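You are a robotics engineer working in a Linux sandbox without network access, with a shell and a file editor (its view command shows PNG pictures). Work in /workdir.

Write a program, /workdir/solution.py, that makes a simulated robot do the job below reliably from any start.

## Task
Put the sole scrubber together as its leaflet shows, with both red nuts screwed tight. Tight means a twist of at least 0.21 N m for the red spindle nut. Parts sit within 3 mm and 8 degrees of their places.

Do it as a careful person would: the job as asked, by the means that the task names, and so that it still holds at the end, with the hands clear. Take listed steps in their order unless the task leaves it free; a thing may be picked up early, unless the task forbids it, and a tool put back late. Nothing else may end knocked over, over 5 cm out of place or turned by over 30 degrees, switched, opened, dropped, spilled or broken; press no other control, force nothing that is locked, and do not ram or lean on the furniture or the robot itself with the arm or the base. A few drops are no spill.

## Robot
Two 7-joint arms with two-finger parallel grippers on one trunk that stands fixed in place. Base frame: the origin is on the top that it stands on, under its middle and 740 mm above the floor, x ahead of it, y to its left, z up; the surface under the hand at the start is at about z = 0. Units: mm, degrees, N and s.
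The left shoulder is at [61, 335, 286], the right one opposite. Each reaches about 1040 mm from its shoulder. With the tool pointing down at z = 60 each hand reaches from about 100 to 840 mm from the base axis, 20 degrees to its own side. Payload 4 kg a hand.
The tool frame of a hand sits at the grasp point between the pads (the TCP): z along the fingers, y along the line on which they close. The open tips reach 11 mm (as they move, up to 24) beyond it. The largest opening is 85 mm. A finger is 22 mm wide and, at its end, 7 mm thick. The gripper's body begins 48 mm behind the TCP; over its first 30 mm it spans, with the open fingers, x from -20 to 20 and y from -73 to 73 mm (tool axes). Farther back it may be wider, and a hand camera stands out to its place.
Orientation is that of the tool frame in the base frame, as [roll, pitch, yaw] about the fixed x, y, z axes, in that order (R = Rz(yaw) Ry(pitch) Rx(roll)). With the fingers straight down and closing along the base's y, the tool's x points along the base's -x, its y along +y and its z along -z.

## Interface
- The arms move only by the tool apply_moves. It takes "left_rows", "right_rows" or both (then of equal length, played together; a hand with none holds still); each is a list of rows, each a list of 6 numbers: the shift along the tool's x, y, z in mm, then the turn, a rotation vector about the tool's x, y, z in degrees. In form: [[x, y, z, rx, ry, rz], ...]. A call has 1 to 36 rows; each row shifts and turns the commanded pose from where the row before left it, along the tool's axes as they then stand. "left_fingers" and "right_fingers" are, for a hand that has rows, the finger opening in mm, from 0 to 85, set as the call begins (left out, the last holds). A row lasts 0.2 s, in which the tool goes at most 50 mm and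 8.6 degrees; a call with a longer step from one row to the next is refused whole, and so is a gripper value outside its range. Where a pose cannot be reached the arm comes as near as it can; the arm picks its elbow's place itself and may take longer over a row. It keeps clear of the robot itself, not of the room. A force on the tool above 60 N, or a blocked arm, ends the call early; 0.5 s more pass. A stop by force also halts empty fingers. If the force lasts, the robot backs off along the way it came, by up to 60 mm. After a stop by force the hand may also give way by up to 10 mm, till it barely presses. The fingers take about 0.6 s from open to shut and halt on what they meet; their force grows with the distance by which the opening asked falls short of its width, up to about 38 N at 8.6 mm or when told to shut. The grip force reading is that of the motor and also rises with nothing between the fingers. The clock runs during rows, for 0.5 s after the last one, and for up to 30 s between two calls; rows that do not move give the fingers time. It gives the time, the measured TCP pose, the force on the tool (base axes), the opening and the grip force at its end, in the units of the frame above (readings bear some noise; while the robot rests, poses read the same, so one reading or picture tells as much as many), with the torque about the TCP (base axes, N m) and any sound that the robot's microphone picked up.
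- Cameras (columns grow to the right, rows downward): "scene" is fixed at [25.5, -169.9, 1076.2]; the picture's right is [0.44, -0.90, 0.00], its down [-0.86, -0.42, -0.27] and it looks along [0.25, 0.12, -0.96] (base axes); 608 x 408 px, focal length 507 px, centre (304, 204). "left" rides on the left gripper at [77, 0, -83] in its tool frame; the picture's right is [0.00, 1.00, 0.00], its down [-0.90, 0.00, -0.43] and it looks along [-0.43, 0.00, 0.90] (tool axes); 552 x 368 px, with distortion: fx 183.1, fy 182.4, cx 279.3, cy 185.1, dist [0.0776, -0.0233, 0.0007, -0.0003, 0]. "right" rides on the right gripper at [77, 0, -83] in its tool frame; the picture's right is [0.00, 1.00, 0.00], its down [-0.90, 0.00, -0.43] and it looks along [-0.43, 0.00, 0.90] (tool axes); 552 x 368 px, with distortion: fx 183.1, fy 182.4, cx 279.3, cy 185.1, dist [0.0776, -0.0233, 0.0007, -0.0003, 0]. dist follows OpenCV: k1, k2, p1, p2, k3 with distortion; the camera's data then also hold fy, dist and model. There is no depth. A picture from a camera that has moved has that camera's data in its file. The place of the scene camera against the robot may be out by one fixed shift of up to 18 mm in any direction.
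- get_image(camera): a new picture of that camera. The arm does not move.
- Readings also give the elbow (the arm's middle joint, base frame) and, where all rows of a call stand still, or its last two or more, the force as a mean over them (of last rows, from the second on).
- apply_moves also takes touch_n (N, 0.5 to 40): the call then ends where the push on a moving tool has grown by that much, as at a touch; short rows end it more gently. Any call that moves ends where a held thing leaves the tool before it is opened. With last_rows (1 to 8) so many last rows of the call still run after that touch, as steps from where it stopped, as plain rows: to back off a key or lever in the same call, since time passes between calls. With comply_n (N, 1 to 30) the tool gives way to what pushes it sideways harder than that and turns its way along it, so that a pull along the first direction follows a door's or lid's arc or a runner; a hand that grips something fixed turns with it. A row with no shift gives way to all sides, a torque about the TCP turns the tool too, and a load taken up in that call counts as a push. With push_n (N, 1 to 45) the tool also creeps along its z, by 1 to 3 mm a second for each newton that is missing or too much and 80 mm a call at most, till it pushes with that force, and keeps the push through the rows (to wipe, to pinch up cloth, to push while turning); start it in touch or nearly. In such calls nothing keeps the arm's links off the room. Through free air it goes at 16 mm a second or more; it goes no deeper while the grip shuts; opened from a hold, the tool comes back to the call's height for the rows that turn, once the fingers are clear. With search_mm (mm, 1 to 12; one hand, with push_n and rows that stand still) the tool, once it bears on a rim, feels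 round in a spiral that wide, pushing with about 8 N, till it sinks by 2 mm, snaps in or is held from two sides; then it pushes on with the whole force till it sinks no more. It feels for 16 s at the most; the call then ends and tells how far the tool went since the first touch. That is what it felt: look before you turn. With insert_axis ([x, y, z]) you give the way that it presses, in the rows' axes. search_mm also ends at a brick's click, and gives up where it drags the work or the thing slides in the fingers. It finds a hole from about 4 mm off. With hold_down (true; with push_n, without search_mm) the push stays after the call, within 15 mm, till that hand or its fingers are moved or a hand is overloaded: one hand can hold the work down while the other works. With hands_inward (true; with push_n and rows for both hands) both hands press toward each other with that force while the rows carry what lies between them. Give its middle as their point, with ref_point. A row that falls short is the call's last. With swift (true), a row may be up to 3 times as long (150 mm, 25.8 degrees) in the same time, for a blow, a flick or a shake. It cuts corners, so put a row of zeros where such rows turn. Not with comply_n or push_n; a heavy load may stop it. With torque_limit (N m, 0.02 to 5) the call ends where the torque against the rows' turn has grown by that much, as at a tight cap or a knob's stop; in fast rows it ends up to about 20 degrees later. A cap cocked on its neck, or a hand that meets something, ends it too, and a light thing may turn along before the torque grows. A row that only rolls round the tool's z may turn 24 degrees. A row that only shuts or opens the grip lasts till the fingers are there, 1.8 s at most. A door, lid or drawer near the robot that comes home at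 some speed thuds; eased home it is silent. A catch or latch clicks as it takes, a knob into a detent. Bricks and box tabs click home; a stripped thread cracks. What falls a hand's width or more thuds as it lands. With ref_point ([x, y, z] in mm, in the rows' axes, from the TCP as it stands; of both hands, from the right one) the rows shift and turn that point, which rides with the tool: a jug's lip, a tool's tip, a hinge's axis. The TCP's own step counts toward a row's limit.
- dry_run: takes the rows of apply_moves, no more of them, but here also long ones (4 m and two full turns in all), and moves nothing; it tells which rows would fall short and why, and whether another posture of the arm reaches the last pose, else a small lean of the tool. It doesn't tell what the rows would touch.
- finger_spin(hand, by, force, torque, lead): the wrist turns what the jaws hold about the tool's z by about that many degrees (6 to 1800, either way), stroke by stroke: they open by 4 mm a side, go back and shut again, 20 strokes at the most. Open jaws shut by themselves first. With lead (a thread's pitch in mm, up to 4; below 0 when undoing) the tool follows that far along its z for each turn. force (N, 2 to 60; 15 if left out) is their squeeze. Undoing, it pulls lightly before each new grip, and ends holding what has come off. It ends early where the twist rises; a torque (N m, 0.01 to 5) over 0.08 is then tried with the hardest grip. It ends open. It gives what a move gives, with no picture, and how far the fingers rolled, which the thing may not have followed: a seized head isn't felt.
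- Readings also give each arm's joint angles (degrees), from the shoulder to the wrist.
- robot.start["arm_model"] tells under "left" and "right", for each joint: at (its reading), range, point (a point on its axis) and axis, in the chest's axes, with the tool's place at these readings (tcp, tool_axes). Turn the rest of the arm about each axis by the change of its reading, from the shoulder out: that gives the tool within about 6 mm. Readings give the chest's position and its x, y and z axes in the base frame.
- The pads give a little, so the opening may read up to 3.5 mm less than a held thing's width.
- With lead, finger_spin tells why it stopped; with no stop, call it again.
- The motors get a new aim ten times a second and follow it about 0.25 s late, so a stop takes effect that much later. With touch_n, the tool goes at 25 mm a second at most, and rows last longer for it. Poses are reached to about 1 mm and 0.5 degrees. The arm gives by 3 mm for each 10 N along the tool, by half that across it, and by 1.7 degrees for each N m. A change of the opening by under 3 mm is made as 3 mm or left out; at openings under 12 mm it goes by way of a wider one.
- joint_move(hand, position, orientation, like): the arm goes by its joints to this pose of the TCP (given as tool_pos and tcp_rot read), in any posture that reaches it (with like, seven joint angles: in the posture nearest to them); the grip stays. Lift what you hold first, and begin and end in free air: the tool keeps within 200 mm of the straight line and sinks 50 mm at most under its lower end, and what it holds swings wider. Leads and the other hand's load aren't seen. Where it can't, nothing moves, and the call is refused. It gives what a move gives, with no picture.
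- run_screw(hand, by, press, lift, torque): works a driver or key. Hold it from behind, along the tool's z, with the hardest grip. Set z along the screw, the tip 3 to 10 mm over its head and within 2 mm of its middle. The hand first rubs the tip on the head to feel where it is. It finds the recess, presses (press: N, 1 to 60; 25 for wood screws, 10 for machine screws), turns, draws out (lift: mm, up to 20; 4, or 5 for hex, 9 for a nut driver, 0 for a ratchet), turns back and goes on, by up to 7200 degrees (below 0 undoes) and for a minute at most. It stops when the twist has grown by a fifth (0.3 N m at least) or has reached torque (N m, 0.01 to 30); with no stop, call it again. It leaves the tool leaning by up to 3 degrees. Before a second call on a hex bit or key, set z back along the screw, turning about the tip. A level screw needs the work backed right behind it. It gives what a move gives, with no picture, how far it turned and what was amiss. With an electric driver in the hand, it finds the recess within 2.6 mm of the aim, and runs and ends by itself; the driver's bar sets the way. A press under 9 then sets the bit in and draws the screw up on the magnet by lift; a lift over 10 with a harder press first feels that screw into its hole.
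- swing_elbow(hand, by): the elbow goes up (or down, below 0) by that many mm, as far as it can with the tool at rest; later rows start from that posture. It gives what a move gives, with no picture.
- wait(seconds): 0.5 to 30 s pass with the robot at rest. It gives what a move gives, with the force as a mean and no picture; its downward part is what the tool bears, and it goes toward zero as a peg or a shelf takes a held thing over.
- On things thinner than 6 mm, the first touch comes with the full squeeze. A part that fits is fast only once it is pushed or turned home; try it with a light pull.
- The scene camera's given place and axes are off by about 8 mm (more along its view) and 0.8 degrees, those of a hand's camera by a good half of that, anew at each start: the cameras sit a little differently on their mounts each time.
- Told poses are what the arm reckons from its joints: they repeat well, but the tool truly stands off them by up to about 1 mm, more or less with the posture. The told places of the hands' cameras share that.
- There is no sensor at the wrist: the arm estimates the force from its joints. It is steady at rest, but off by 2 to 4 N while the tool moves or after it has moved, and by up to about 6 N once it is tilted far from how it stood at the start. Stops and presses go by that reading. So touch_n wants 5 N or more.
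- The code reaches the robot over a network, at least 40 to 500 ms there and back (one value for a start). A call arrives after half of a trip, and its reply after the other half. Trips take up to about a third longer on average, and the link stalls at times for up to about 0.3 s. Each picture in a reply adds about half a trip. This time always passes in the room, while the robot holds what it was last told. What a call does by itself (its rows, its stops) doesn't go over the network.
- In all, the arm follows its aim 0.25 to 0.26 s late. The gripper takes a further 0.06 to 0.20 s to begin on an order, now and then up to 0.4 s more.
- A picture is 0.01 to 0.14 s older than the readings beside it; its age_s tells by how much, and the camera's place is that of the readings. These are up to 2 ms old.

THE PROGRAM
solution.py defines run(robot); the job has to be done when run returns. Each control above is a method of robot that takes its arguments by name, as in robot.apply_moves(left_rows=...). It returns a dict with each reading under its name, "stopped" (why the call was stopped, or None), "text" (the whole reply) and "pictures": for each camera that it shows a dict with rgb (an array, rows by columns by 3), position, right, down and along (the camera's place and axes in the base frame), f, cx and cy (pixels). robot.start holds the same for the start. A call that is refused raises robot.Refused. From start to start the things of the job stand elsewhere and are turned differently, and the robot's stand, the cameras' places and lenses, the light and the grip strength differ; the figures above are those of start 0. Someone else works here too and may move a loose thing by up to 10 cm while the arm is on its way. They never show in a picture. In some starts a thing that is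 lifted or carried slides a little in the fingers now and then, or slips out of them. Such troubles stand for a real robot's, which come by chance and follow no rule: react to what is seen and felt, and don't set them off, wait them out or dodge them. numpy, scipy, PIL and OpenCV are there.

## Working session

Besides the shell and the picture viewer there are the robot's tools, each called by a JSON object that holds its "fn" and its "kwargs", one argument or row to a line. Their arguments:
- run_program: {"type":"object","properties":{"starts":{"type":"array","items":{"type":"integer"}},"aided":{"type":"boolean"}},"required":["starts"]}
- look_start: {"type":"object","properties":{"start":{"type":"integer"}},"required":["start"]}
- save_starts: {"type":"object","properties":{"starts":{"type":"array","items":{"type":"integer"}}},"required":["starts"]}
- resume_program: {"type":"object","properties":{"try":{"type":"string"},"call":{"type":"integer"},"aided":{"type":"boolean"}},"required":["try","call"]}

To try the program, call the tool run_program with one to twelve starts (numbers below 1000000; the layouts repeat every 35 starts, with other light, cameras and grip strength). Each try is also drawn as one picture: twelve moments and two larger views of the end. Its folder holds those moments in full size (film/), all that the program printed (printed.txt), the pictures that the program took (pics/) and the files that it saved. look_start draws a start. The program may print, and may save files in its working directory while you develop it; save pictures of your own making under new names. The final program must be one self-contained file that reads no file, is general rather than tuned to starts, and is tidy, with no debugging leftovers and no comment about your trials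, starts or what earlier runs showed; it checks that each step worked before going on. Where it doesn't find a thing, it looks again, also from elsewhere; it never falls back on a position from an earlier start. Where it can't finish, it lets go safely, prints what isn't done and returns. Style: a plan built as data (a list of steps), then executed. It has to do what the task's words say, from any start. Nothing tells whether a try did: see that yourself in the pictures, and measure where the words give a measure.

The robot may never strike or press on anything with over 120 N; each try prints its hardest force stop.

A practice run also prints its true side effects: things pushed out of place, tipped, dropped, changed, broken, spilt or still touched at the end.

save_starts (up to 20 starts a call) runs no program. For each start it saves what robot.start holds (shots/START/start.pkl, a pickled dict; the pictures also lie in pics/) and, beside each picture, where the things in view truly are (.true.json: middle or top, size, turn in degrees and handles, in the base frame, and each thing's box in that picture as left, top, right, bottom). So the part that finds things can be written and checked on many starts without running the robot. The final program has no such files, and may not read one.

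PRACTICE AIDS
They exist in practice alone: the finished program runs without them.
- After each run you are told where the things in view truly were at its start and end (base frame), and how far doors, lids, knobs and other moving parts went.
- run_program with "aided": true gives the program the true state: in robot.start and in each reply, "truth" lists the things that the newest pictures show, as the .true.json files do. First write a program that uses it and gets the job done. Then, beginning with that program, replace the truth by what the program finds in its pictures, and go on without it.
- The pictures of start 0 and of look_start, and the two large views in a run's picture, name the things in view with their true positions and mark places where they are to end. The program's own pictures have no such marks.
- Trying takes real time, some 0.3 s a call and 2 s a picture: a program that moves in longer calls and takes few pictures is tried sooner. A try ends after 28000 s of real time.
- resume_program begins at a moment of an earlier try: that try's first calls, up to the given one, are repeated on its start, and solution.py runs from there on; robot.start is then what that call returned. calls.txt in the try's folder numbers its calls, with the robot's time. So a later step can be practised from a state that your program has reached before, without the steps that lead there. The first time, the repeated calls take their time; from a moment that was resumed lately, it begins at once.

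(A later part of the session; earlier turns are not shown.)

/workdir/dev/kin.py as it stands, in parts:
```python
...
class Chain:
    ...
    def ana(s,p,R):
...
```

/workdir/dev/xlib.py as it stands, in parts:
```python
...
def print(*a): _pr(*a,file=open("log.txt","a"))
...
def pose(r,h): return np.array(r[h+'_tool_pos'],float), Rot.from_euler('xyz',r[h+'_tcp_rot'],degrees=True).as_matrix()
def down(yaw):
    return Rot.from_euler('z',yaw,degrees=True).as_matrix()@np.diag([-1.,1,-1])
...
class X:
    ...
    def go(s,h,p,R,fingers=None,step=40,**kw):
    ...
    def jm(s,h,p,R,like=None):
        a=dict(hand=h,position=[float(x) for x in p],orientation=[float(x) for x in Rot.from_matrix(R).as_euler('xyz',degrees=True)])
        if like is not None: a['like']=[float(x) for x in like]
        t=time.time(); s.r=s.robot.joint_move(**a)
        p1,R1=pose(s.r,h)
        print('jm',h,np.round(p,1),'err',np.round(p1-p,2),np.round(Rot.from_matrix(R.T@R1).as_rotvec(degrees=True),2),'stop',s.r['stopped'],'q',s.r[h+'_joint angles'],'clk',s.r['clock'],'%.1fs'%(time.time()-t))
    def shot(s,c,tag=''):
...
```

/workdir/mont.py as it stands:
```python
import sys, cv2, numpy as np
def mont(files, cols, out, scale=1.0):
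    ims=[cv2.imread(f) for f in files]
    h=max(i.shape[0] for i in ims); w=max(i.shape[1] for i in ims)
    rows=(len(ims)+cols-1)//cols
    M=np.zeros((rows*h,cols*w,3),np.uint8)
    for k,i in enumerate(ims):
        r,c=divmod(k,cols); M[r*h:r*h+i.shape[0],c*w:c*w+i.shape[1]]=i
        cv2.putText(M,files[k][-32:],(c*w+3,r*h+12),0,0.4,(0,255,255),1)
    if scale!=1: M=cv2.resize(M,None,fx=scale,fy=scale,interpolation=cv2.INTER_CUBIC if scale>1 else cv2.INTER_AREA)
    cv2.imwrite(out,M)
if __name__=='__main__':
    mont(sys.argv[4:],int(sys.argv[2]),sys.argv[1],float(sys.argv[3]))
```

View /workdir/viz/m1.png

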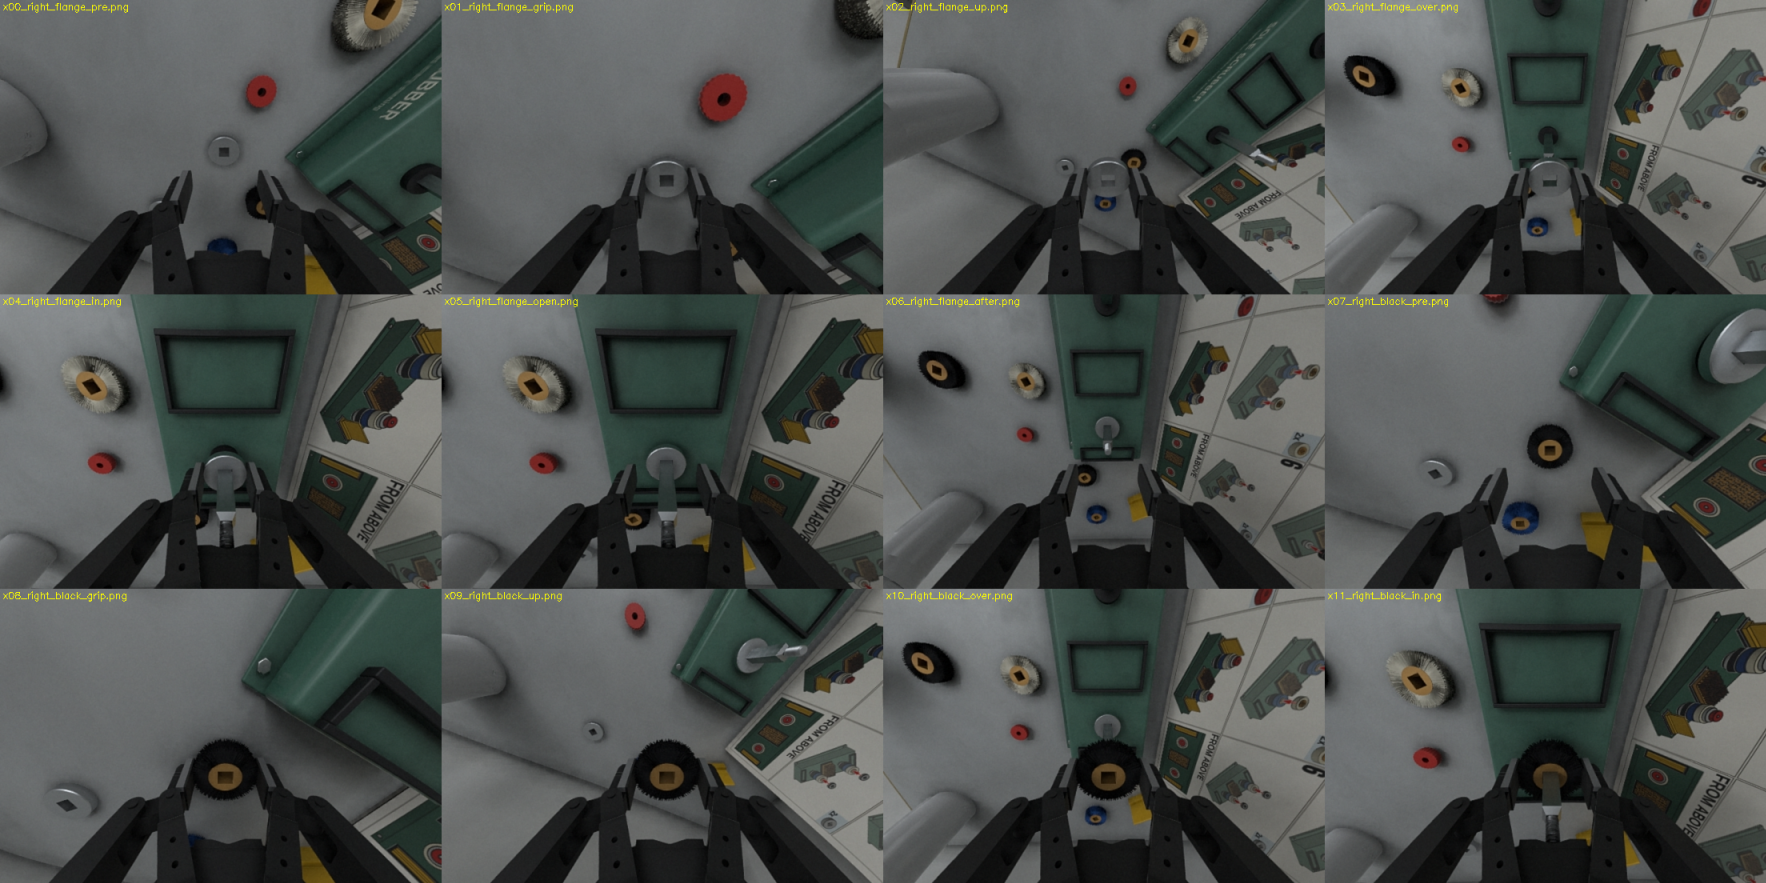

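```bash
cd /workdir/runs/008_start0; grep -E '^(go|jm|grip|   truth|=====)' log.txt | sed -e 's/ q \[.*\] clk/ clk/' -e 's/\]|right_elbow.*//' -e 's/stopped in row \([0-9]*\).*got/TOUCH\1/' -e 's/, \[[0-9.]*, [0-9.]*, [0-9.]*\])/)/g' -e 's/ brush ring//g' | cut -c1-200 | tail -n +40; python ../../mont.py ../../viz/m1.png 4 0.8 x2[5-9]*.png x3[0-9]*.png
```

```text
go right [ 399. -371.   80.] err [-0.5 -0.1 -0.8] [ 0.  -0.1  0.1] stop None F [-0.3, -0.5, -0.4] w 75.7 clk 56.3 [] 0.7s
   truth [('blue', [399.0, -371.0, 9.0], -150.0)]
go right [ 399. -371.   23.] err [0.3 0.3 0.6] [-0.1 -0.1  0.1] stop None F [1.0, 0.3, -1.0] w 75.7 clk 57.8 [] 0.6s
grip 0 54.8 37.6 [1.0, 0.2, -1.0] [399.1, -370.6, 23.7] 59.5 
   truth [('blue', [399.0, -371.0, 9.0], -150.0)]
go right [ 399. -371.  200.] err [0.  0.1 0.1] [ 0.   0.1 -0.4] stop None F [-0.3, -0.6, -2.1] w 54.8 clk 61.6 [] 1.2s
   truth [('blue', [399.0, -371.0, 185.0], -149.0)]
jm right [ 428. -100.  200.] err [-0.1  0.  -0.3] [ 0.1  0.3 -0. ] stop None clk 66.1 2.4s
go right [ 428. -100.  180.] err [ 0.1 -0.6  0.4] [-0.2 -0.2 -0. ] stop None F [0.5, 0.3, -1.3] w 54.8 clk 66.9 [] 0.5s
   truth [('black', [428.0, -100.0, 74.0], 89.0), ('blue', [428.0, -101.0, 166.0], -180.0), ('flange', [428.0, -100.0, 61.0], -90.0)]
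go right [ 428. -100.  105.] err [ 0.3 -0.2  1.6] [-0.2 -0.1 -0. ] stop TOUCH19 F [-0.9, 0.3, 0.4] w 54.8 clk 71.9 [] 3.0s
   truth [('black', [428.0, -100.0, 74.0], 89.0), ('blue', [428.0, -101.0, 92.0], -180.0), ('flange', [428.0, -100.0, 61.0], -90.0)]
grip 70 70.5 0.0 [-1.1, 0.3, 0.0] [428.3, -100.2, 106.6] 73.1 
   truth [('black', [428.0, -100.0, 74.0], 89.0), ('blue', [428.0, -101.0, 92.0], -180.0), ('flange', [428.0, -100.0, 61.0], -90.0)]
go right [ 428. -100.  200.] err [ 0.1 -0.8  0.3] [-0.  -0.2  0. ] stop None F [-0.2, 0.0, -0.7] w 70.5 clk 74.8 [] 0.7s
   truth [('black', [428.0, -100.0, 74.0], 89.0), ('blue', [428.0, -101.0, 92.0], -180.0), ('flange', [428.0, -100.0, 61.0], -90.0)]
===== {'name': 'white', 'centre': [293.0, -33.0, 9.0], 'size': [55.0, 55.0, 18.0], 'yaw': 20.0, 'tilt': 0, 'foot_top_z': [0.0, 18.0]}
jm right [293. -33. 190.] err [-0.4 -0.3  0.1] [-0.2 -0.   0. ] stop None clk 76.6 0.5s
go right [293. -33.  80.] err [ 0.1  0.3 -0.1] [ 0.2 -0.1  0.1] stop None F [0.2, 1.0, -1.5] w 75.7 clk 77.9 [] 0.4s
   truth [('white', [293.0, -33.0, 9.0], 20.0)]
go right [293. -33.  23.] err [-0.2  0.1 -0.2] [ 0.1 -0.1  0. ] stop None F [-1.6, -0.8, -2.2] w 75.7 clk 79.4 [] 0.6s
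grip 0 54.8 37.9 [-1.2, -0.9, -2.1] [293.0, -33.0, 23.0] 81.1 
   truth [('white', [293.0, -33.0, 9.0], 20.0)]
go right [293. -33. 200.] err [-0.1 -0.9  1.1] [-0.3  0.1  0.1] stop None F [-0.2, 0.6, -2.7] w 54.8 clk 83.0 [] 1.1s
   truth [('white', [293.0, -33.0, 187.0], 20.0)]
jm right [ 428. -100.  200.] err [ 0.  -0.2 -0.3] [-0.1 -0.1  0.1] stop None clk 84.9 0.8s
go right [ 428. -100.  180.] err [-0.1 -0.5  0.7] [-0.2 -0.   0. ] stop None F [-0.2, 0.8, -2.2] w 54.8 clk 85.8 [] 0.4s
   truth [('black', [428.0, -100.0, 74.0], 89.0), ('blue', [428.0, -101.0, 92.0], -180.0), ('white', [428.0, -100.0, 167.0], 0.0), ('flange', [428.0, -100.0, 61.0], -90.0)]
go right [ 428. -100.  123.] err [ 0.  -0.2  1.1] [-0.1 -0.   0. ] stop None F [-0.1, 0.0, 0.9] w 54.8 clk 89.6 [] 2.2s
   truth [('black', [428.0, -100.0, 74.0], 89.0), ('blue', [428.0, -101.0, 92.0], -180.0), ('white', [428.0, -100.0, 110.0], 0.0), ('flange', [428.0, -100.0, 61.0], -90.0)]
grip 70 70.5 0.0 [0.8, 0.7, -2.0] [427.5, -99.8, 123.6] 90.9 
   truth [('black', [428.0, -100.0, 74.0], 89.0), ('blue', [428.0, -101.0, 92.0], -180.0), ('white', [428.0, -100.0, 110.0], 0.0), ('flange', [428.0, -100.0, 61.0], -90.0)]
go right [ 428. -100.  200.] err [ 0.5  0.7 -0.5] [ 0.3 -0.1  0. ] stop None F [-0.8, -0.6, -1.7] w 70.5 clk 92.2 [] 0.4s
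   truth [('black', [428.0, -100.0, 74.0], 89.0), ('blue', [428.0, -101.0, 92.0], -180.0), ('white', [428.0, -100.0, 110.0], 0.0), ('flange', [428.0, -100.0, 61.0], -90.0)]
===== {'name': 'flange', 'centre': [265.0, -346.0, 5.0], 'size': [40.0, 40.0, 9.0], 'yaw': 140.0, 'tilt': 0, 'foot_top_z': [0.0, 9.0]}
jm right [ 265. -346.  190.] err [-0.3 -0.2  0.6] [-0.1 -0.1 -0.2] stop None clk 95.0 1.0s
go right [ 265. -346.   80.] err [ 0.3  0.8 19.5] [0. 0. 0.] stop None F [0.5, -0.4, -0.7] w 60.3 clk 96.8 [] 0.9s
   truth [('flange', [265.0, -346.0, 5.0], 140.0)]
go right [ 265.  -346.    24.5] err [ 2.8  1.4 77.3] [-0.7  0.  -0.6] stop stopped in row 1 (right hand): the arm was blocked (upper arm on something outside); the commanded pose is now the measured o
grip 0 0.0 26.9 [0.2, -1.0, -1.3] [267.1, -344.3, 101.6] 100.9 per arm leant on something, up to 7 N|chest position: [0.1, 0.2, 285.8]|chest axes: [[1.0, 0.0, 0.0], [0.0, 1.0, 0.0], [0.0, 0.0, 1.0]]|h
   truth [('flange', [265.0, -346.0, 5.0], 140.0)]
go right [ 265. -346.  200.] err [-0.1 -0.5 -0.7] [-0.1  0.1  0. ] stop None F [-0.1, -0.8, -3.1] w 0.0 clk 103.0 [] 1.0s
   truth [('flange', [265.0, -346.0, 5.0], 140.0)]
jm right [ 428. -100.  200.] err [-0.4  0.3 -0.2] [ 0.1 -0.3 -0.1] stop None clk 110.1 3.3s
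go right [ 428. -100.  180.] err [-0.1 -0.4  0.6] [ 0.   0.4 -0.1] stop None F [0.0, -0.5, -1.3] w 0.0 clk 111.0 [] 0.5s
   truth [('black', [428.0, -100.0, 74.0], 89.0), ('blue', [428.0, -101.0, 92.0], -180.0), ('white', [428.0, -100.0, 110.0], 0.0), ('flange', [428.0, -100.0, 61.0], -90.0)]
go right [ 428.  -100.   142.5] err [ 0.  -0.2 24.8] [ 0.   0.4 -0.1] stop TOUCH6 F [-0.2, 0.6, -0.1] w 0.0 clk 113.0 [] 0.7s
   truth [('black', [428.0, -100.0, 74.0], 89.0), ('blue', [428.0, -101.0, 92.0], -180.0), ('white', [428.0, -100.0, 110.0], 0.0), ('flange', [428.0, -100.0, 61.0], -90.0)]
grip 55 55.7 0.0 [-0.8, 1.6, -2.2] [428.3, -100.6, 167.4] 114.7 bout the tool's z of: [290.0, -180.0]|chest position: [0.1, 0.2, 285.8]|chest axes: [[1.0, 0.0, 0.0], [0.0, 1.0, 0.0], [0.0, 0.0, 1.0]]|
   truth [('black', [428.0, -100.0, 74.0], 89.0), ('blue', [428.0, -101.0, 92.0], -180.0), ('white', [428.0, -100.0, 110.0], 0.0), ('flange', [428.0, -100.0, 61.0], -90.0)]
go right [ 428. -100.  200.] err [0.5 0.6 0.1] [ 0.1 -0.1 -0.1] stop None F [0.2, -0.1, -1.5] w 55.7 clk 115.8 [] 0.4s
   truth [('black', [428.0, -100.0, 74.0], 89.0), ('blue', [428.0, -101.0, 92.0], -180.0), ('white', [428.0, -100.0, 110.0], 0.0), ('flange', [428.0, -100.0, 61.0], -90.0)]
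===== {'name': 'red spindle nut', 'centre': [263.0, -132.0, 7.0], 'size': [30.0, 30.0, 14.0], 'yaw': 14.0, 'tilt': 0, 'foot_top_z': [0.0, 14.0]}
jm right [ 263. -132.  190.] err [-0.2  0.  -0.1] [-0.  -0.1 -0.1] stop None clk 118.1 0.8s
go right [ 263. -132.   80.] err [-0.2 -0.2  0. ] [ 0.2 -0.3 -0.1] stop None F [-0.9, 1.0, 0.2] w 50.5 clk 119.3 [] 0.5s
   truth [('red spindle nut', [263.0, -132.0, 7.0], 14.0)]
go right [ 263.  -132.    26.5] err [1.4 1.1 0.4] [-0.   0.4  0.4] stop None F [0.9, 0.6, -1.6] w 50.5 clk 120.8 [] 0.5s
grip 0 29.3 37.8 [0.6, 0.3, -1.5] [264.2, -131.3, 26.8] 121.9 bout the tool's z of: [300.0, -210.0]|chest position: [0.1, 0.2, 285.8]|chest axes: [[1.0, 0.0, 0.0], [0.0, 1.0, 0.0], [0.0, 0.0, 1.0]]|ha
   truth [('red spindle nut', [264.0, -132.0, 7.0], 15.0)]
go right [ 263. -132.  200.] err [-1.3 -0.1 -0.2] [-0.3  0.  -0.1] stop None F [0.4, 0.3, -1.5] w 29.3 clk 123.9 [] 1.1s
   truth [('red spindle nut', [262.0, -133.0, 180.0], 15.0)]
jm right [ 428. -100.  200.] err [ 0.2 -0.5  0. ] [-0.1 -0.1 -0.1] stop None clk 126.1 1.6s
go right [ 428. -100.  180.] err [ 0.   0.5 -0.9] [-0.1 -0.1 -0.1] stop None F [0.7, -0.1, -0.9] w 29.3 clk 127.0 [] 0.7s
   truth [('black', [428.0, -100.0, 74.0], 89.0), ('blue', [428.0, -101.0, 92.0], -180.0), ('white', [428.0, -100.0, 110.0], 0.0), ('flange', [428.0, -100.0, 61.0], -90.0), ('red spindle nut', [428.0,
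go right [ 428.  -100.   153.5] err [0.2 0.6 8.3] [0.2 0.3 0.3] stop TOUCH7 F [0.5, 0.3, -1.3] w 28.7 clk 129.5 [] 1.6s
   truth [('black', [428.0, -100.0, 74.0], 89.0), ('blue', [428.0, -101.0, 92.0], -180.0), ('white', [428.0, -100.0, 110.0], 0.0), ('flange', [428.0, -100.0, 61.0], -90.0), ('red spindle nut', [428.0,
```

View /workdir/viz/m1.png

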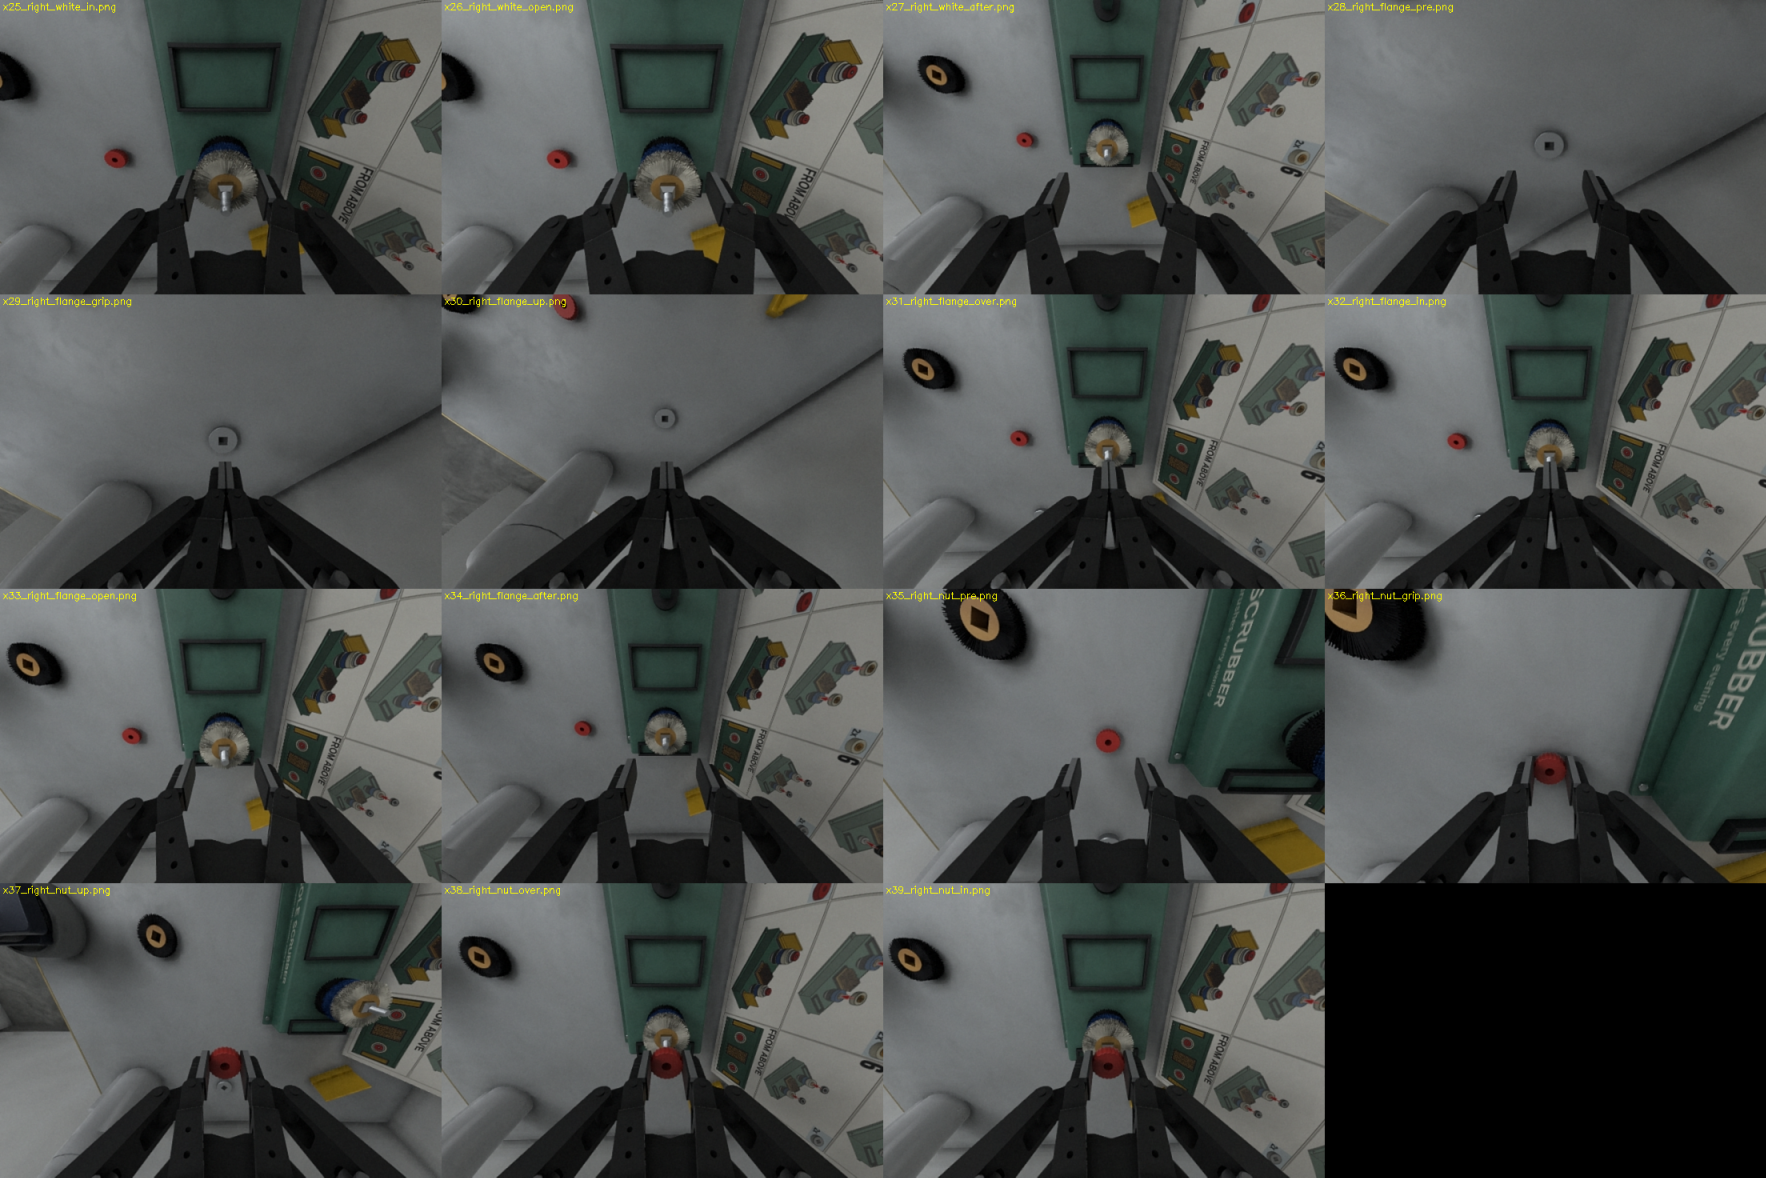

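```bash
cd /workdir; sed -n '60,72p' runs/008_start0/calls.txt | cut -c1-150; cat > dev/e6.py <<'E'
def run(robot):
    x=X(robot); ch={h:Chain(robot.start,h) for h in ('left','right')}
    def brief(r): return '|'.join(l for l in r['text'].split('\n') if not any(k in l for k in ('chest','elbow','angles','allow')))
    def view(h,p,yaw,tag=None):
        R=down(yaw); q=ch[h].ana(p,R); x.jm(h,p,R,q)
        if tag: look(h,tag)
    def look(h,tag):
        r=x.shot(h,tag); p,_=pose(x.r,h)
        print('   truth',[(t['name'],t['centre'],t['yaw'],t['tilt']) for t in r['truth'] if np.hypot(*(np.array(t['centre'][:2])-p[:2]))<40 and 'ring' not in t['name']])
    def grip(h,w,n=1):
        x.r=robot.apply_moves(**{h+'_rows':[[0]*6]*n,h+'_fingers':w}); print('grip',w,x.r[h+'_width'],x.r[h+'_grasp_force'],x.r[h+'_force'],x.r[h+'_tool_pos'],x.r['clock'])
    def pp(h,name,c,yaw,w,zg,S,yaw2,zs,rel=True):
        print('=====',name)
        view(h,[*c,200],yaw); x.go(h,[*c,110],down(yaw),w+20); look(h,name+'_pre')
        x.go(h,[*c,zg],down(yaw),step=20); grip(h,0); look(h,name+'_grip')
        x.go(h,[*c,210],down(yaw))
        view(h,[*S,210],yaw2); x.go(h,[*S,zs+30],down(yaw2)); look(h,name+'_over')
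        x.go(h,[*S,zs-3],down(yaw2),step=4,touch_n=8); look(h,name+'_in')
        if not rel: return
        grip(h,w+15); 
        x.go(h,[*S,210],down(yaw2)); look(h,name+'_after')
    view('right',[350,-330,400],-60)
    pp('left','flange',(310,187),43,40,24.5,(428,-100),90,143.5)
    view('left',[350,330,400],90)
    pp('right','guard',(525,-307),-151,18,62,(428,-155),-180,112)
    view('right',[350,-330,400],-90)
    pp('left','guard',(421,327),138,18,62,(428,115),180,112)
    view('left',[350,330,400],90)
    h='right'
    pp('right','nut',(263,-132),-90,30,26.5,(428,-100),-90,158,False)
    for k in range(3):
        x.r=robot.finger_spin(hand=h,by=720,force=15,torque=.3,lead=1.25); print('spin',brief(x.r)); look(h,'spin')
E
cat dev/xlib.py dev/kin.py dev/e6.py > solution.py
```

```text
60 83.2 s get_image
61 84.9 s joint_move
62 85.8 s apply_moves
63 85.9 s get_image
64 89.6 s apply_moves
65 89.8 s get_image
66 90.9 s apply_moves
67 91.1 s get_image
68 92.2 s apply_moves
69 92.4 s get_image
70 95.0 s joint_move
71 96.8 s apply_moves
72 97.0 s get_image
```

```bash
cd /workdir; python - <<'E'
s=open('dev/e6.py').read()
s=s.replace("""    pp('left','guard',(421,327),138,18,62,(428,115),180,112)
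    view('left',[350,330,400],90)
""","""    pp('right','brush',(175,174),-129,50,39,(428,-20),-180,89)
""")
open('dev/e6.py','w').write(s)
E
cat dev/xlib.py dev/kin.py dev/e6.py > solution.py
cat > lg.sh <<'E'
grep -E '^(go|jm|grip|   truth|=====|spin)' $1 | sed -e 's/ q \[.*\] clk/ clk/' -e 's/\]|right_elbow.*//' -e 's/stopped in row \([0-9]*\).*got/TOUCH\1/' -e 's/ brush ring//g' -e 's/stop None //' -e 's/ \[\] [0-9.]*s$//'
E
```

```text
(no output)
```

{"fn": "resume_program", "kwargs": {
  "try": "runs/008_start0",
  "call": 69,
  "aided": true
}}

```text
start 0: the program ran to its end; ended at 361 s after 66 calls; force stops 0; side effects: none; picture: runs/009_start0/film.png
truly, at the start (base frame, mm): black brush ring middle [160.0, -18.0, 9.0], turned 155.0 degrees; blue brush ring middle [486.0, 230.0, 9.0], turned -63.0 degrees; white brush ring middle [392.0, 217.0, 9.0], turned -172.0 degrees; flange middle [310.0, 187.0, 5.0], turned 133.0 degrees; flange middle [213.0, 321.0, 5.0], turned 146.0 degrees; splash guard middle [421.0, 327.0, 31.0], turned 48.0 degrees; black brush ring middle [375.0, -239.0, 9.0], turned 120.0 degrees; blue brush ring middle [399.0, -371.0, 9.0], turned -150.0 degrees; white brush ring middle [293.0, -33.0, 9.0], turned 20.0 degrees; flange middle [265.0, -346.0, 5.0], turned 140.0 degrees; flange middle [277.0, -210.0, 5.0], turned -52.0 degrees; splash guard middle [525.0, -307.0, 31.0], turned 119.0 degrees; flat sole brush middle [175.0, 174.0, 16.0], turned 141.0 degrees; red spindle nut middle [292.0, 264.0, 7.0], turned 159.0 degrees; red spindle nut middle [263.0, -132.0, 7.0], turned 14.0 degrees; scrubber leaflet middle [630.0, -35.0, 133.0], turned -90.0 degrees
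truly, at the end (base frame, mm): black brush ring middle [160.0, -18.0, 9.0], turned 155.0 degrees; blue brush ring middle [486.0, 230.0, 9.0], turned -63.0 degrees; white brush ring middle [392.0, 217.0, 9.0], turned -172.0 degrees; flange middle [428.0, -100.0, 123.0], turned 180.0 degrees; flange middle [213.0, 321.0, 5.0], turned 146.0 degrees; splash guard middle [421.0, 327.0, 31.0], turned 48.0 degrees; black brush ring middle [428.0, -100.0, 74.0], turned 89.0 degrees; blue brush ring middle [428.0, -101.0, 92.0], turned -180.0 degrees; white brush ring middle [428.0, -100.0, 110.0], turned 0.0 degrees; splash guard middle [426.0, -155.0, 85.0], turned 90.0 degrees; flat sole brush middle [427.0, -20.0, 66.0], turned 89.0 degrees; red spindle nut middle [292.0, 264.0, 7.0], turned 159.0 degrees; red spindle nut middle [428.0, -100.0, 135.0], turned 15.0 degrees; scrubber leaflet middle [630.0, -35.0, 133.0], turned -90.0 degrees; worn stud middle [360.0, 420.0, 133.0], turned -90.0 degrees; worn stud middle [412.0, 420.0, 133.0], turned -90.0 degrees
```

```bash
cd /workdir/runs/009_start0; sh ../../lg.sh log.txt | cut -c1-800; python ../../mont.py ../../viz/m1.png 4 0.8 x0[5-9]*.png x1[0-4]*.png x18*.png x19*png
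```

```text
jm right [ 350 -330  400] err [-0.1 -0.1  0.4] [-0.3  0.1  0.2] clk 96.4 1.4s
===== flange
jm left [310 187 200] err [0.2 0.2 0.1] [-0.   0.2 -0. ] clk 99.9 1.6s
go left [310 187 110] err [-0.5  0.1 -0.6] [-0.4 -0.1 -0. ] F [1.3, 1.0, 1.1] w 60.3 clk 101.2
   truth [('flange', [310.0, 187.0, 5.0], 133.0, 0)]
go left [310.  187.   24.5] err [ 0.7 -0.5  0.3] [ 0.2 -0.  -0. ] F [-0.1, 0.6, 1.6] w 60.3 clk 103.0
grip 0 40.0 38.0 [-0.2, 0.7, 0.8] [310.3, 186.4, 24.7] 104.8
   truth [('flange', [311.0, 187.0, 5.0], 134.0, 0)]
go left [310 187 210] err [-0.9  0.6  1. ] [ 0.3 -0.  -0.1] F [1.2, 0.9, 1.2] w 40.0 clk 106.7
jm left [ 428 -100  210] err [0.1 0.1 0.2] [-0.   0.3  0.3] clk 110.9 2.4s
go left [ 428.  -100.   173.5] err [0.4 0.2 0. ] [-0.  -0.2 -0.2] F [1.0, 1.3, 0.8] w 40.0 clk 111.7
   truth [('flange', [427.0, -100.0, 153.0], -179.0, 0), ('flange', [428.0, -100.0, 61.0], -90.0, 0)]
go left [ 428.  -100.   140.5] err [-0.1 -0.1  3.1] [-0.  -0.3 -0.2] F [-0.6, 1.7, 8.2] w 40.0 clk 114.4
   truth [('flange', [428.0, -100.0, 123.0], -179.0, 0), ('flange', [428.0, -100.0, 61.0], -90.0, 0)]
grip 55 55.1 0.0 [0.7, 0.1, 1.1] [427.9, -100.0, 143.6] 116.1
go left [ 428 -100  210] err [ 0.3  1.1 -2.6] [-0.1  0.2  0.2] F [0.3, 0.7, 2.0] w 55.1 clk 117.1
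   truth [('flange', [428.0, -100.0, 124.0], -179.0, 0), ('flange', [428.0, -100.0, 61.0], -90.0, 0)]
jm left [350 330 400] err [-0.3  0.3  0.2] [ 0.1  0.1 -0. ] clk 120.7 1.5s
===== guard
jm right [ 525 -307  200] err [-0.3  0.1 -0.6] [-0.1 -0.   0.1] clk 126.2 2.4s
go right [ 525 -307  110] err [0.  0.1 0.4] [ 0.  -0.1  0.1] F [-1.4, -0.6, -0.3] w 38.3 clk 127.5
   truth [('splash guard', [525.0, -307.0, 31.0], 119.0, 0)]
go right [ 525 -307   62] err [0.8 0.  0. ] [-0.1 -0.1  0.1] F [0.0, 1.0, -1.8] w 38.3 clk 128.9
grip 0 4.1 33.9 [-0.4, 1.0, -0.9] [525.6, -307.2, 62.6] 130.2
   truth [('splash guard', [525.0, -307.0, 31.0], 119.0, 0)]
go right [ 525 -307  210] err [-1.   0.1 -0.4] [0.1 0.2 0.1] F [0.8, 2.4, -3.0] w 4.1 clk 131.9
jm right [ 428 -155  210] err [ 0.  -0.1 -0.4] [-0.1  0.1 -0.2] clk 135.3 1.7s
go right [ 428 -155  142] err [-0.3 -0.2  0.4] [ 0.1 -0.2  0.2] F [0.7, -1.1, -2.3] w 4.1 clk 136.4
   truth [('splash guard', [426.0, -155.0, 111.0], 90.0, 0)]
go right [ 428 -155  109] err [ 0.3  0.2 10.4] [ 0.  -0.4  0.2] stop TOUCH9 F [-0.2, 0.5, 0.4] w 4.1 clk 139.0
   truth [('splash guard', [427.0, -155.0, 88.0], 90.0, 0)]
grip 33 32.5 0.2 [0.2, -3.9, -1.1] [428.6, -157.0, 119.1] 140.5
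go right [ 428 -155  210] err [-1.4  2.5  0.6] [ 0.2  0.1 -0.2] F [0.0, 2.5, -1.5] w 32.8 clk 141.7
   truth [('splash guard', [426.0, -155.0, 85.0], 90.0, 5)]
jm right [ 350 -330  400] err [-0.7 -0.1  0.1] [-0.1 -0.1 -0.1] clk 148.6 2.8s
===== brush
jm right [175 174 200] err [ 0.4 -0.1 -0.3] [-0.  -0.1 -0.3] clk 155.2 3.1s
go right [175 174 110] err [ 0.1 -0.1  0.1] [ 0.  -0.1  0.2] F [0.1, 0.7, -2.2] w 69.9 clk 156.7
   truth [('flat sole brush', [175.0, 174.0, 16.0], 141.0, 0)]
go right [175 174  39] err [-0.3  0.6 -0.5] [ 0.  -0.1  0.2] F [0.9, -0.3, -2.5] w 69.9 clk 158.3
grip 0 45.2 37.8 [0.4, 0.0, -2.5] [174.7, 174.5, 38.9] 160.1
   truth [('flat sole brush', [175.0, 175.0, 16.0], 141.0, 0)]
go right [175 174 210] err [ 0.2 -0.7  0.2] [ 0.1  0.2 -0.2] F [-1.2, 0.0, -2.0] w 45.2 clk 162.1
jm right [428 -20 210] err [ 0.1 -0.1 -0.4] [-0.3 -0.   0.1] clk 164.6 1.8s
go right [428 -20 119] err [0.2 0.5 0.4] [0.3 0.  0.1] F [0.0, 0.4, -1.4] w 45.2 clk 165.9
   truth [('flat sole brush', [428.0, -19.0, 96.0], 90.0, 0)]
go right [428 -20  86] err [0.  0.  8.5] [0.1 0.  0.1] stop TOUCH9 F [-0.9, -1.6, -2.8] w 45.2 clk 168.7
   truth [('flat sole brush', [428.0, -20.0, 72.0], 90.0, 0)]
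grip 65 64.4 0.0 [0.0, 3.0, -1.5] [427.9, -17.5, 96.5] 170.0
go right [428 -20 210] err [ 0.6 -2.2 -0.7] [ 0.1  0.1 -0. ] F [-0.2, -0.5, -2.2] w 64.7 clk 171.2
   truth [('flat sole brush', [427.0, -20.0, 66.0], 89.0, 0)]
===== nut
jm right [ 263 -132  200] err [-0.2 -0.8  0.2] [-0.2  0.1 -0.2] clk 176.6 2.1s
go right [ 263 -132  110] err [-0.4  0.2 -0.2] [ 0.3 -0.2 -0.1] F [-1.0, 0.2, -3.4] w 49.9 clk 177.8
   truth [('red spindle nut', [263.0, -132.0, 7.0], 14.0, 0)]
go right [ 263.  -132.    26.5] err [ 0.3  0.5 -0.1] [ 0.  -0.1  0.3] F [0.7, 2.2, -2.0] w 49.9 clk 179.7
grip 0 28.7 37.7 [0.7, 2.2, -2.1] [263.4, -131.4, 26.3] 181.4
   truth [('red spindle nut', [263.0, -132.0, 7.0], 14.0, 1)]
go right [ 263 -132  210] err [-0.6 -0.7  0. ] [-0.1  0.1  0.2] F [0.6, 0.3, -1.0] w 28.7 clk 183.3
jm right [ 428 -100  210] err [ 0.5 -0.3  0.1] [-0.   0.1  0.3] clk 185.2 1.7s
go right [ 428 -100  188] err [-0.3  0.3 -0.1] [ 0.   0.1 -0.2] F [-0.2, 0.5, -1.2] w 28.7 clk 186.1
   truth [('flange', [428.0, -100.0, 124.0], -180.0, 0), ('flange', [428.0, -100.0, 61.0], -90.0, 0), ('red spindle nut', [427.0, -100.0, 169.0], 15.0, 1)]
go right [ 428 -100  155] err [0.3 0.6 6.7] [ 0.1  0.1 -0.3] stop TOUCH9 F [0.9, 0.3, -1.9] w 28.7 clk 188.9
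   truth [('flange', [428.0, -100.0, 124.0], -180.0, 0), ('flange', [428.0, -100.0, 61.0], -90.0, 0), ('red spindle nut', [428.0, -100.0, 142.0], 15.0, 0)]
spin clock: 238.6|left_tool_pos: [350.1, 330.0, 400.0]|left_tcp_rot: [-179.9, 0.0, -90.0]|left_force: [-0.2, 0.7, 1.0]|left_mean force: [-0.26, 0.76, 1.14]|left_ft_torque: [0.08, -0.22, 0.01]|left_width: 55.1|left_grasp_force: 0.1|right_tool_pos: [428.4, -100.1, 159.0]|right_tcp_rot: [179.5, -0.2, -90.3]|right_force: [-0.7, -0.4, -0.8]|right_mean force: [-0.57, -0.3, -0.8]|right_ft_torque: [0.16, -0.01, -0.07]|right_width: 44.1|right_grasp_force: 0.1|fingers rolled: 720.0|strokes: 5
   truth [('flange', [428.0, -100.0, 124.0], -180.0, 0), ('flange', [428.0, -100.0, 61.0], -90.0, 0), ('red spindle nut', [428.0, -100.0, 140.0], 15.0, 0)]
spin clock: 300.1|left_tool_pos: [350.1, 330.0, 400.0]|left_tcp_rot: [-179.9, 0.0, -90.0]|left_force: [-0.1, 0.7, 1.1]|left_mean force: [-0.18, 0.74, 1.14]|left_ft_torque: [0.09, -0.21, 0.0]|left_width: 55.1|left_grasp_force: 0.1|right_tool_pos: [428.5, -100.7, 157.1]|right_tcp_rot: [179.6, -0.3, -90.2]|right_force: [0.0, 0.2, -1.4]|right_mean force: [0.22, 0.17, -1.56]|right_ft_torque: [-0.08, -0.01, 0.11]|right_width: 44.1|right_grasp_force: 0.1|fingers rolled: 720.0|strokes: 6
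   truth [('flange', [428.0, -100.0, 124.0], -180.0, 0), ('flange', [428.0, -100.0, 61.0], -90.0, 0), ('red spindle nut', [428.0, -100.0, 137.0], 15.0, 0)]
spin clock: 360.9|left_tool_pos: [350.1, 329.9, 400.0]|left_tcp_rot: [-179.9, 0.0, -90.0]|left_force: [-0.1, 0.6, 1.2]|left_mean force: [-0.06, 0.66, 1.15]|left_ft_torque: [0.11, -0.23, 0.0]|left_width: 55.1|left_grasp_force: 0.0|right_tool_pos: [428.6, -99.6, 154.8]|right_tcp_rot: [178.9, -0.2, -90.4]|right_force: [-0.7, 0.8, -1.9]|right_mean force: [-0.53, 0.67, -1.86]|right_ft_torque: [0.09, -0.02, 0.02]|right_width: 44.1|right_grasp_force: 0.0|fingers rolled: 720.0|strokes: 6
   truth [('flange', [428.0, -100.0, 123.0], 180.0, 0), ('flange', [428.0, -100.0, 60.0], -90.0, 0), ('red spindle nut', [428.0, -100.0, 135.0], 15.0, 0)]
```

View /workdir/viz/m1.png

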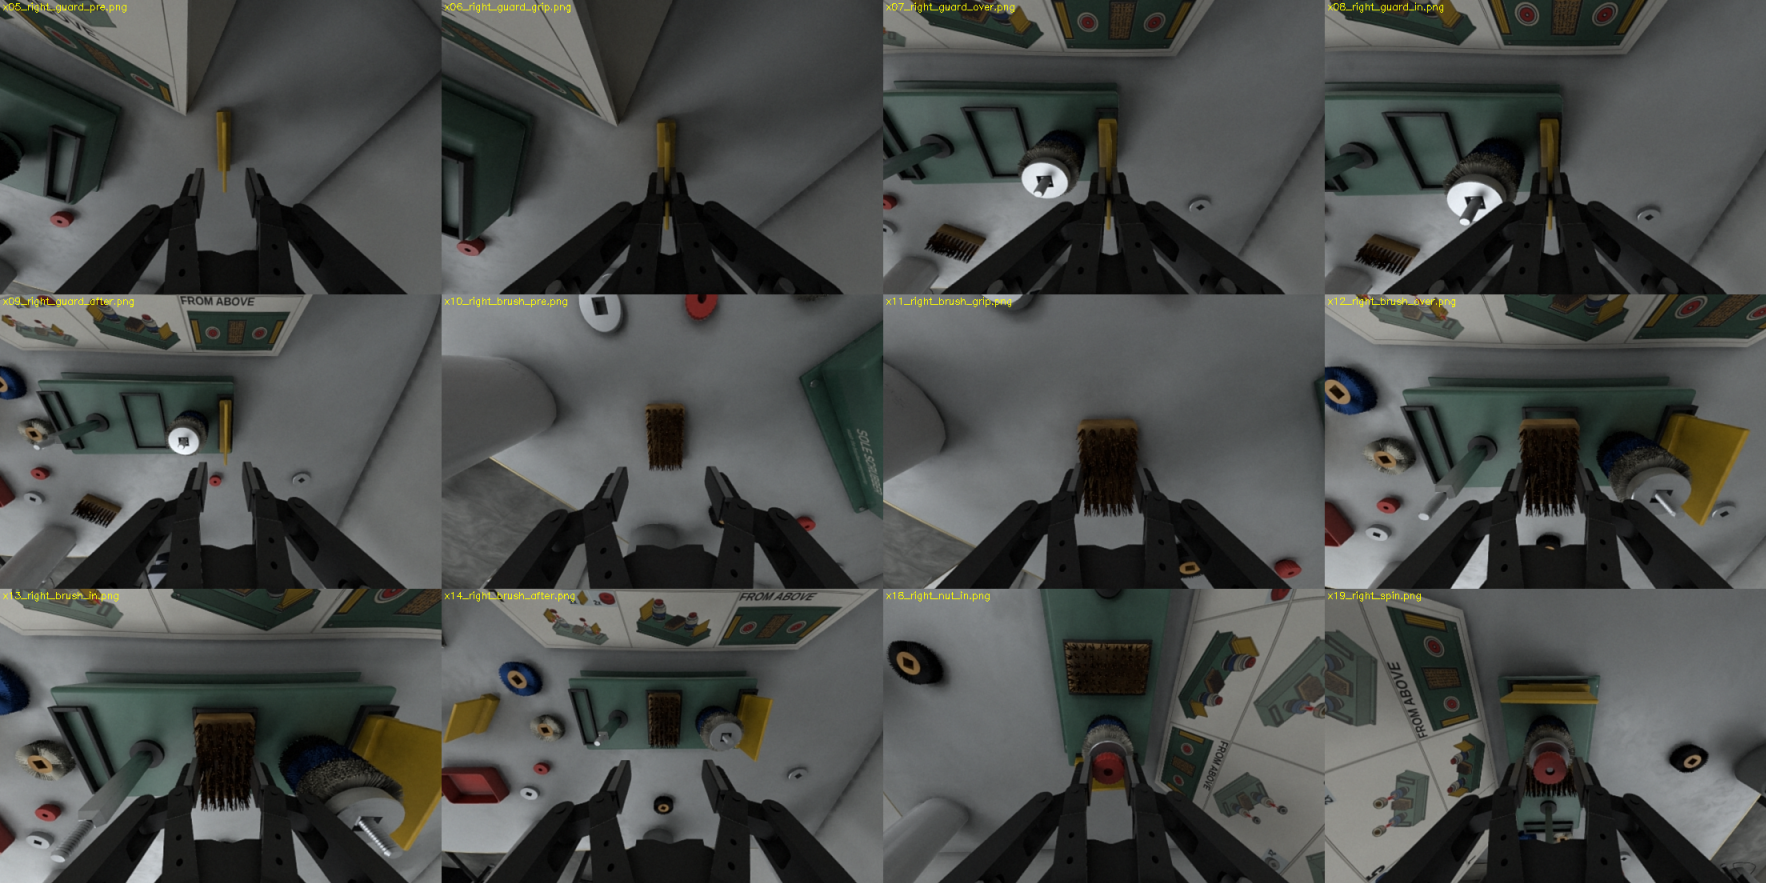

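```bash
cd /workdir; tail -3 runs/009_start0/calls.txt; cat > dev/e7.py <<'E'
def run(robot):
    x=X(robot); h='right'
    def brief(r): return '|'.join(l for l in r['text'].split('\n') if not any(k in l for k in ('chest','elbow','angles','allow','left_')))
    def look(h,tag):
        r=x.shot(h,tag); p,_=pose(x.r,h)
        print('   truth',[(t['name'],t['centre'],t['yaw'],t['tilt']) for t in r['truth'] if 'nut' in t['name'] and t['centre'][2]>50])
    for tq in (.15,.25,.35,.5,.7,1.0,1.5):
        x.r=robot.finger_spin(hand=h,by=360,force=15,torque=tq,lead=1.25); print('spin',tq,x.r['stopped'],brief(x.r),[k for k in x.r if 'left' not in k and 'right' not in k]); look(h,'spin')
E
cat dev/xlib.py dev/kin.py dev/e7.py > solution.py
```

```text
133 300.2 s get_image
134 360.9 s finger_spin
135 361.0 s get_image
```

{"fn": "resume_program", "kwargs": {
  "try": "runs/009_start0",
  "call": 135,
  "aided": true
}}

```text
start 0: the program ran to its end; ended at 532 s after 14 calls; force stops 0; side effects: none; picture: runs/010_start0/film.png
truly, at the start (base frame, mm): black brush ring middle [160.0, -18.0, 9.0], turned 155.0 degrees; blue brush ring middle [486.0, 230.0, 9.0], turned -63.0 degrees; white brush ring middle [392.0, 217.0, 9.0], turned -172.0 degrees; flange middle [310.0, 187.0, 5.0], turned 133.0 degrees; flange middle [213.0, 321.0, 5.0], turned 146.0 degrees; splash guard middle [421.0, 327.0, 31.0], turned 48.0 degrees; black brush ring middle [375.0, -239.0, 9.0], turned 120.0 degrees; blue brush ring middle [399.0, -371.0, 9.0], turned -150.0 degrees; white brush ring middle [293.0, -33.0, 9.0], turned 20.0 degrees; flange middle [265.0, -346.0, 5.0], turned 140.0 degrees; flange middle [277.0, -210.0, 5.0], turned -52.0 degrees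; splash guard middle [525.0, -307.0, 31.0], turned 119.0 degrees; flat sole brush middle [175.0, 174.0, 16.0], turned 141.0 degrees; red spindle nut middle [292.0, 264.0, 7.0], turned 159.0 degrees; red spindle nut middle [263.0, -132.0, 7.0], turned 14.0 degrees; scrubber leaflet middle [630.0, -35.0, 133.0], turned -90.0 degrees
truly, at the end (base frame, mm): black brush ring middle [160.0, -18.0, 9.0], turned 155.0 degrees; blue brush ring middle [486.0, 230.0, 9.0], turned -63.0 degrees; white brush ring middle [392.0, 217.0, 9.0], turned -172.0 degrees; flange middle [428.0, -100.0, 123.0], turned 178.0 degrees; flange middle [213.0, 321.0, 5.0], turned 146.0 degrees; splash guard middle [421.0, 327.0, 31.0], turned 48.0 degrees; black brush ring middle [428.0, -100.0, 74.0], turned 88.0 degrees; blue brush ring middle [428.0, -101.0, 92.0], turned 179.0 degrees; white brush ring middle [428.0, -100.0, 110.0], turned -2.0 degrees; flange middle [265.0, -346.0, 5.0], turned 140.0 degrees; splash guard middle [426.0, -155.0, 85.0], turned 90.0 degrees; flat sole brush middle [427.0, -20.0, 66.0], turned 89.0 degrees; red spindle nut middle [292.0, 264.0, 7.0], turned 159.0 degrees; red spindle nut middle [428.0, -100.0, 135.0], turned -143.0 degrees; scrubber leaflet middle [630.0, -35.0, 133.0], turned -90.0 degrees; worn stud middle [360.0, 420.0, 133.0], turned -90.0 degrees
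```

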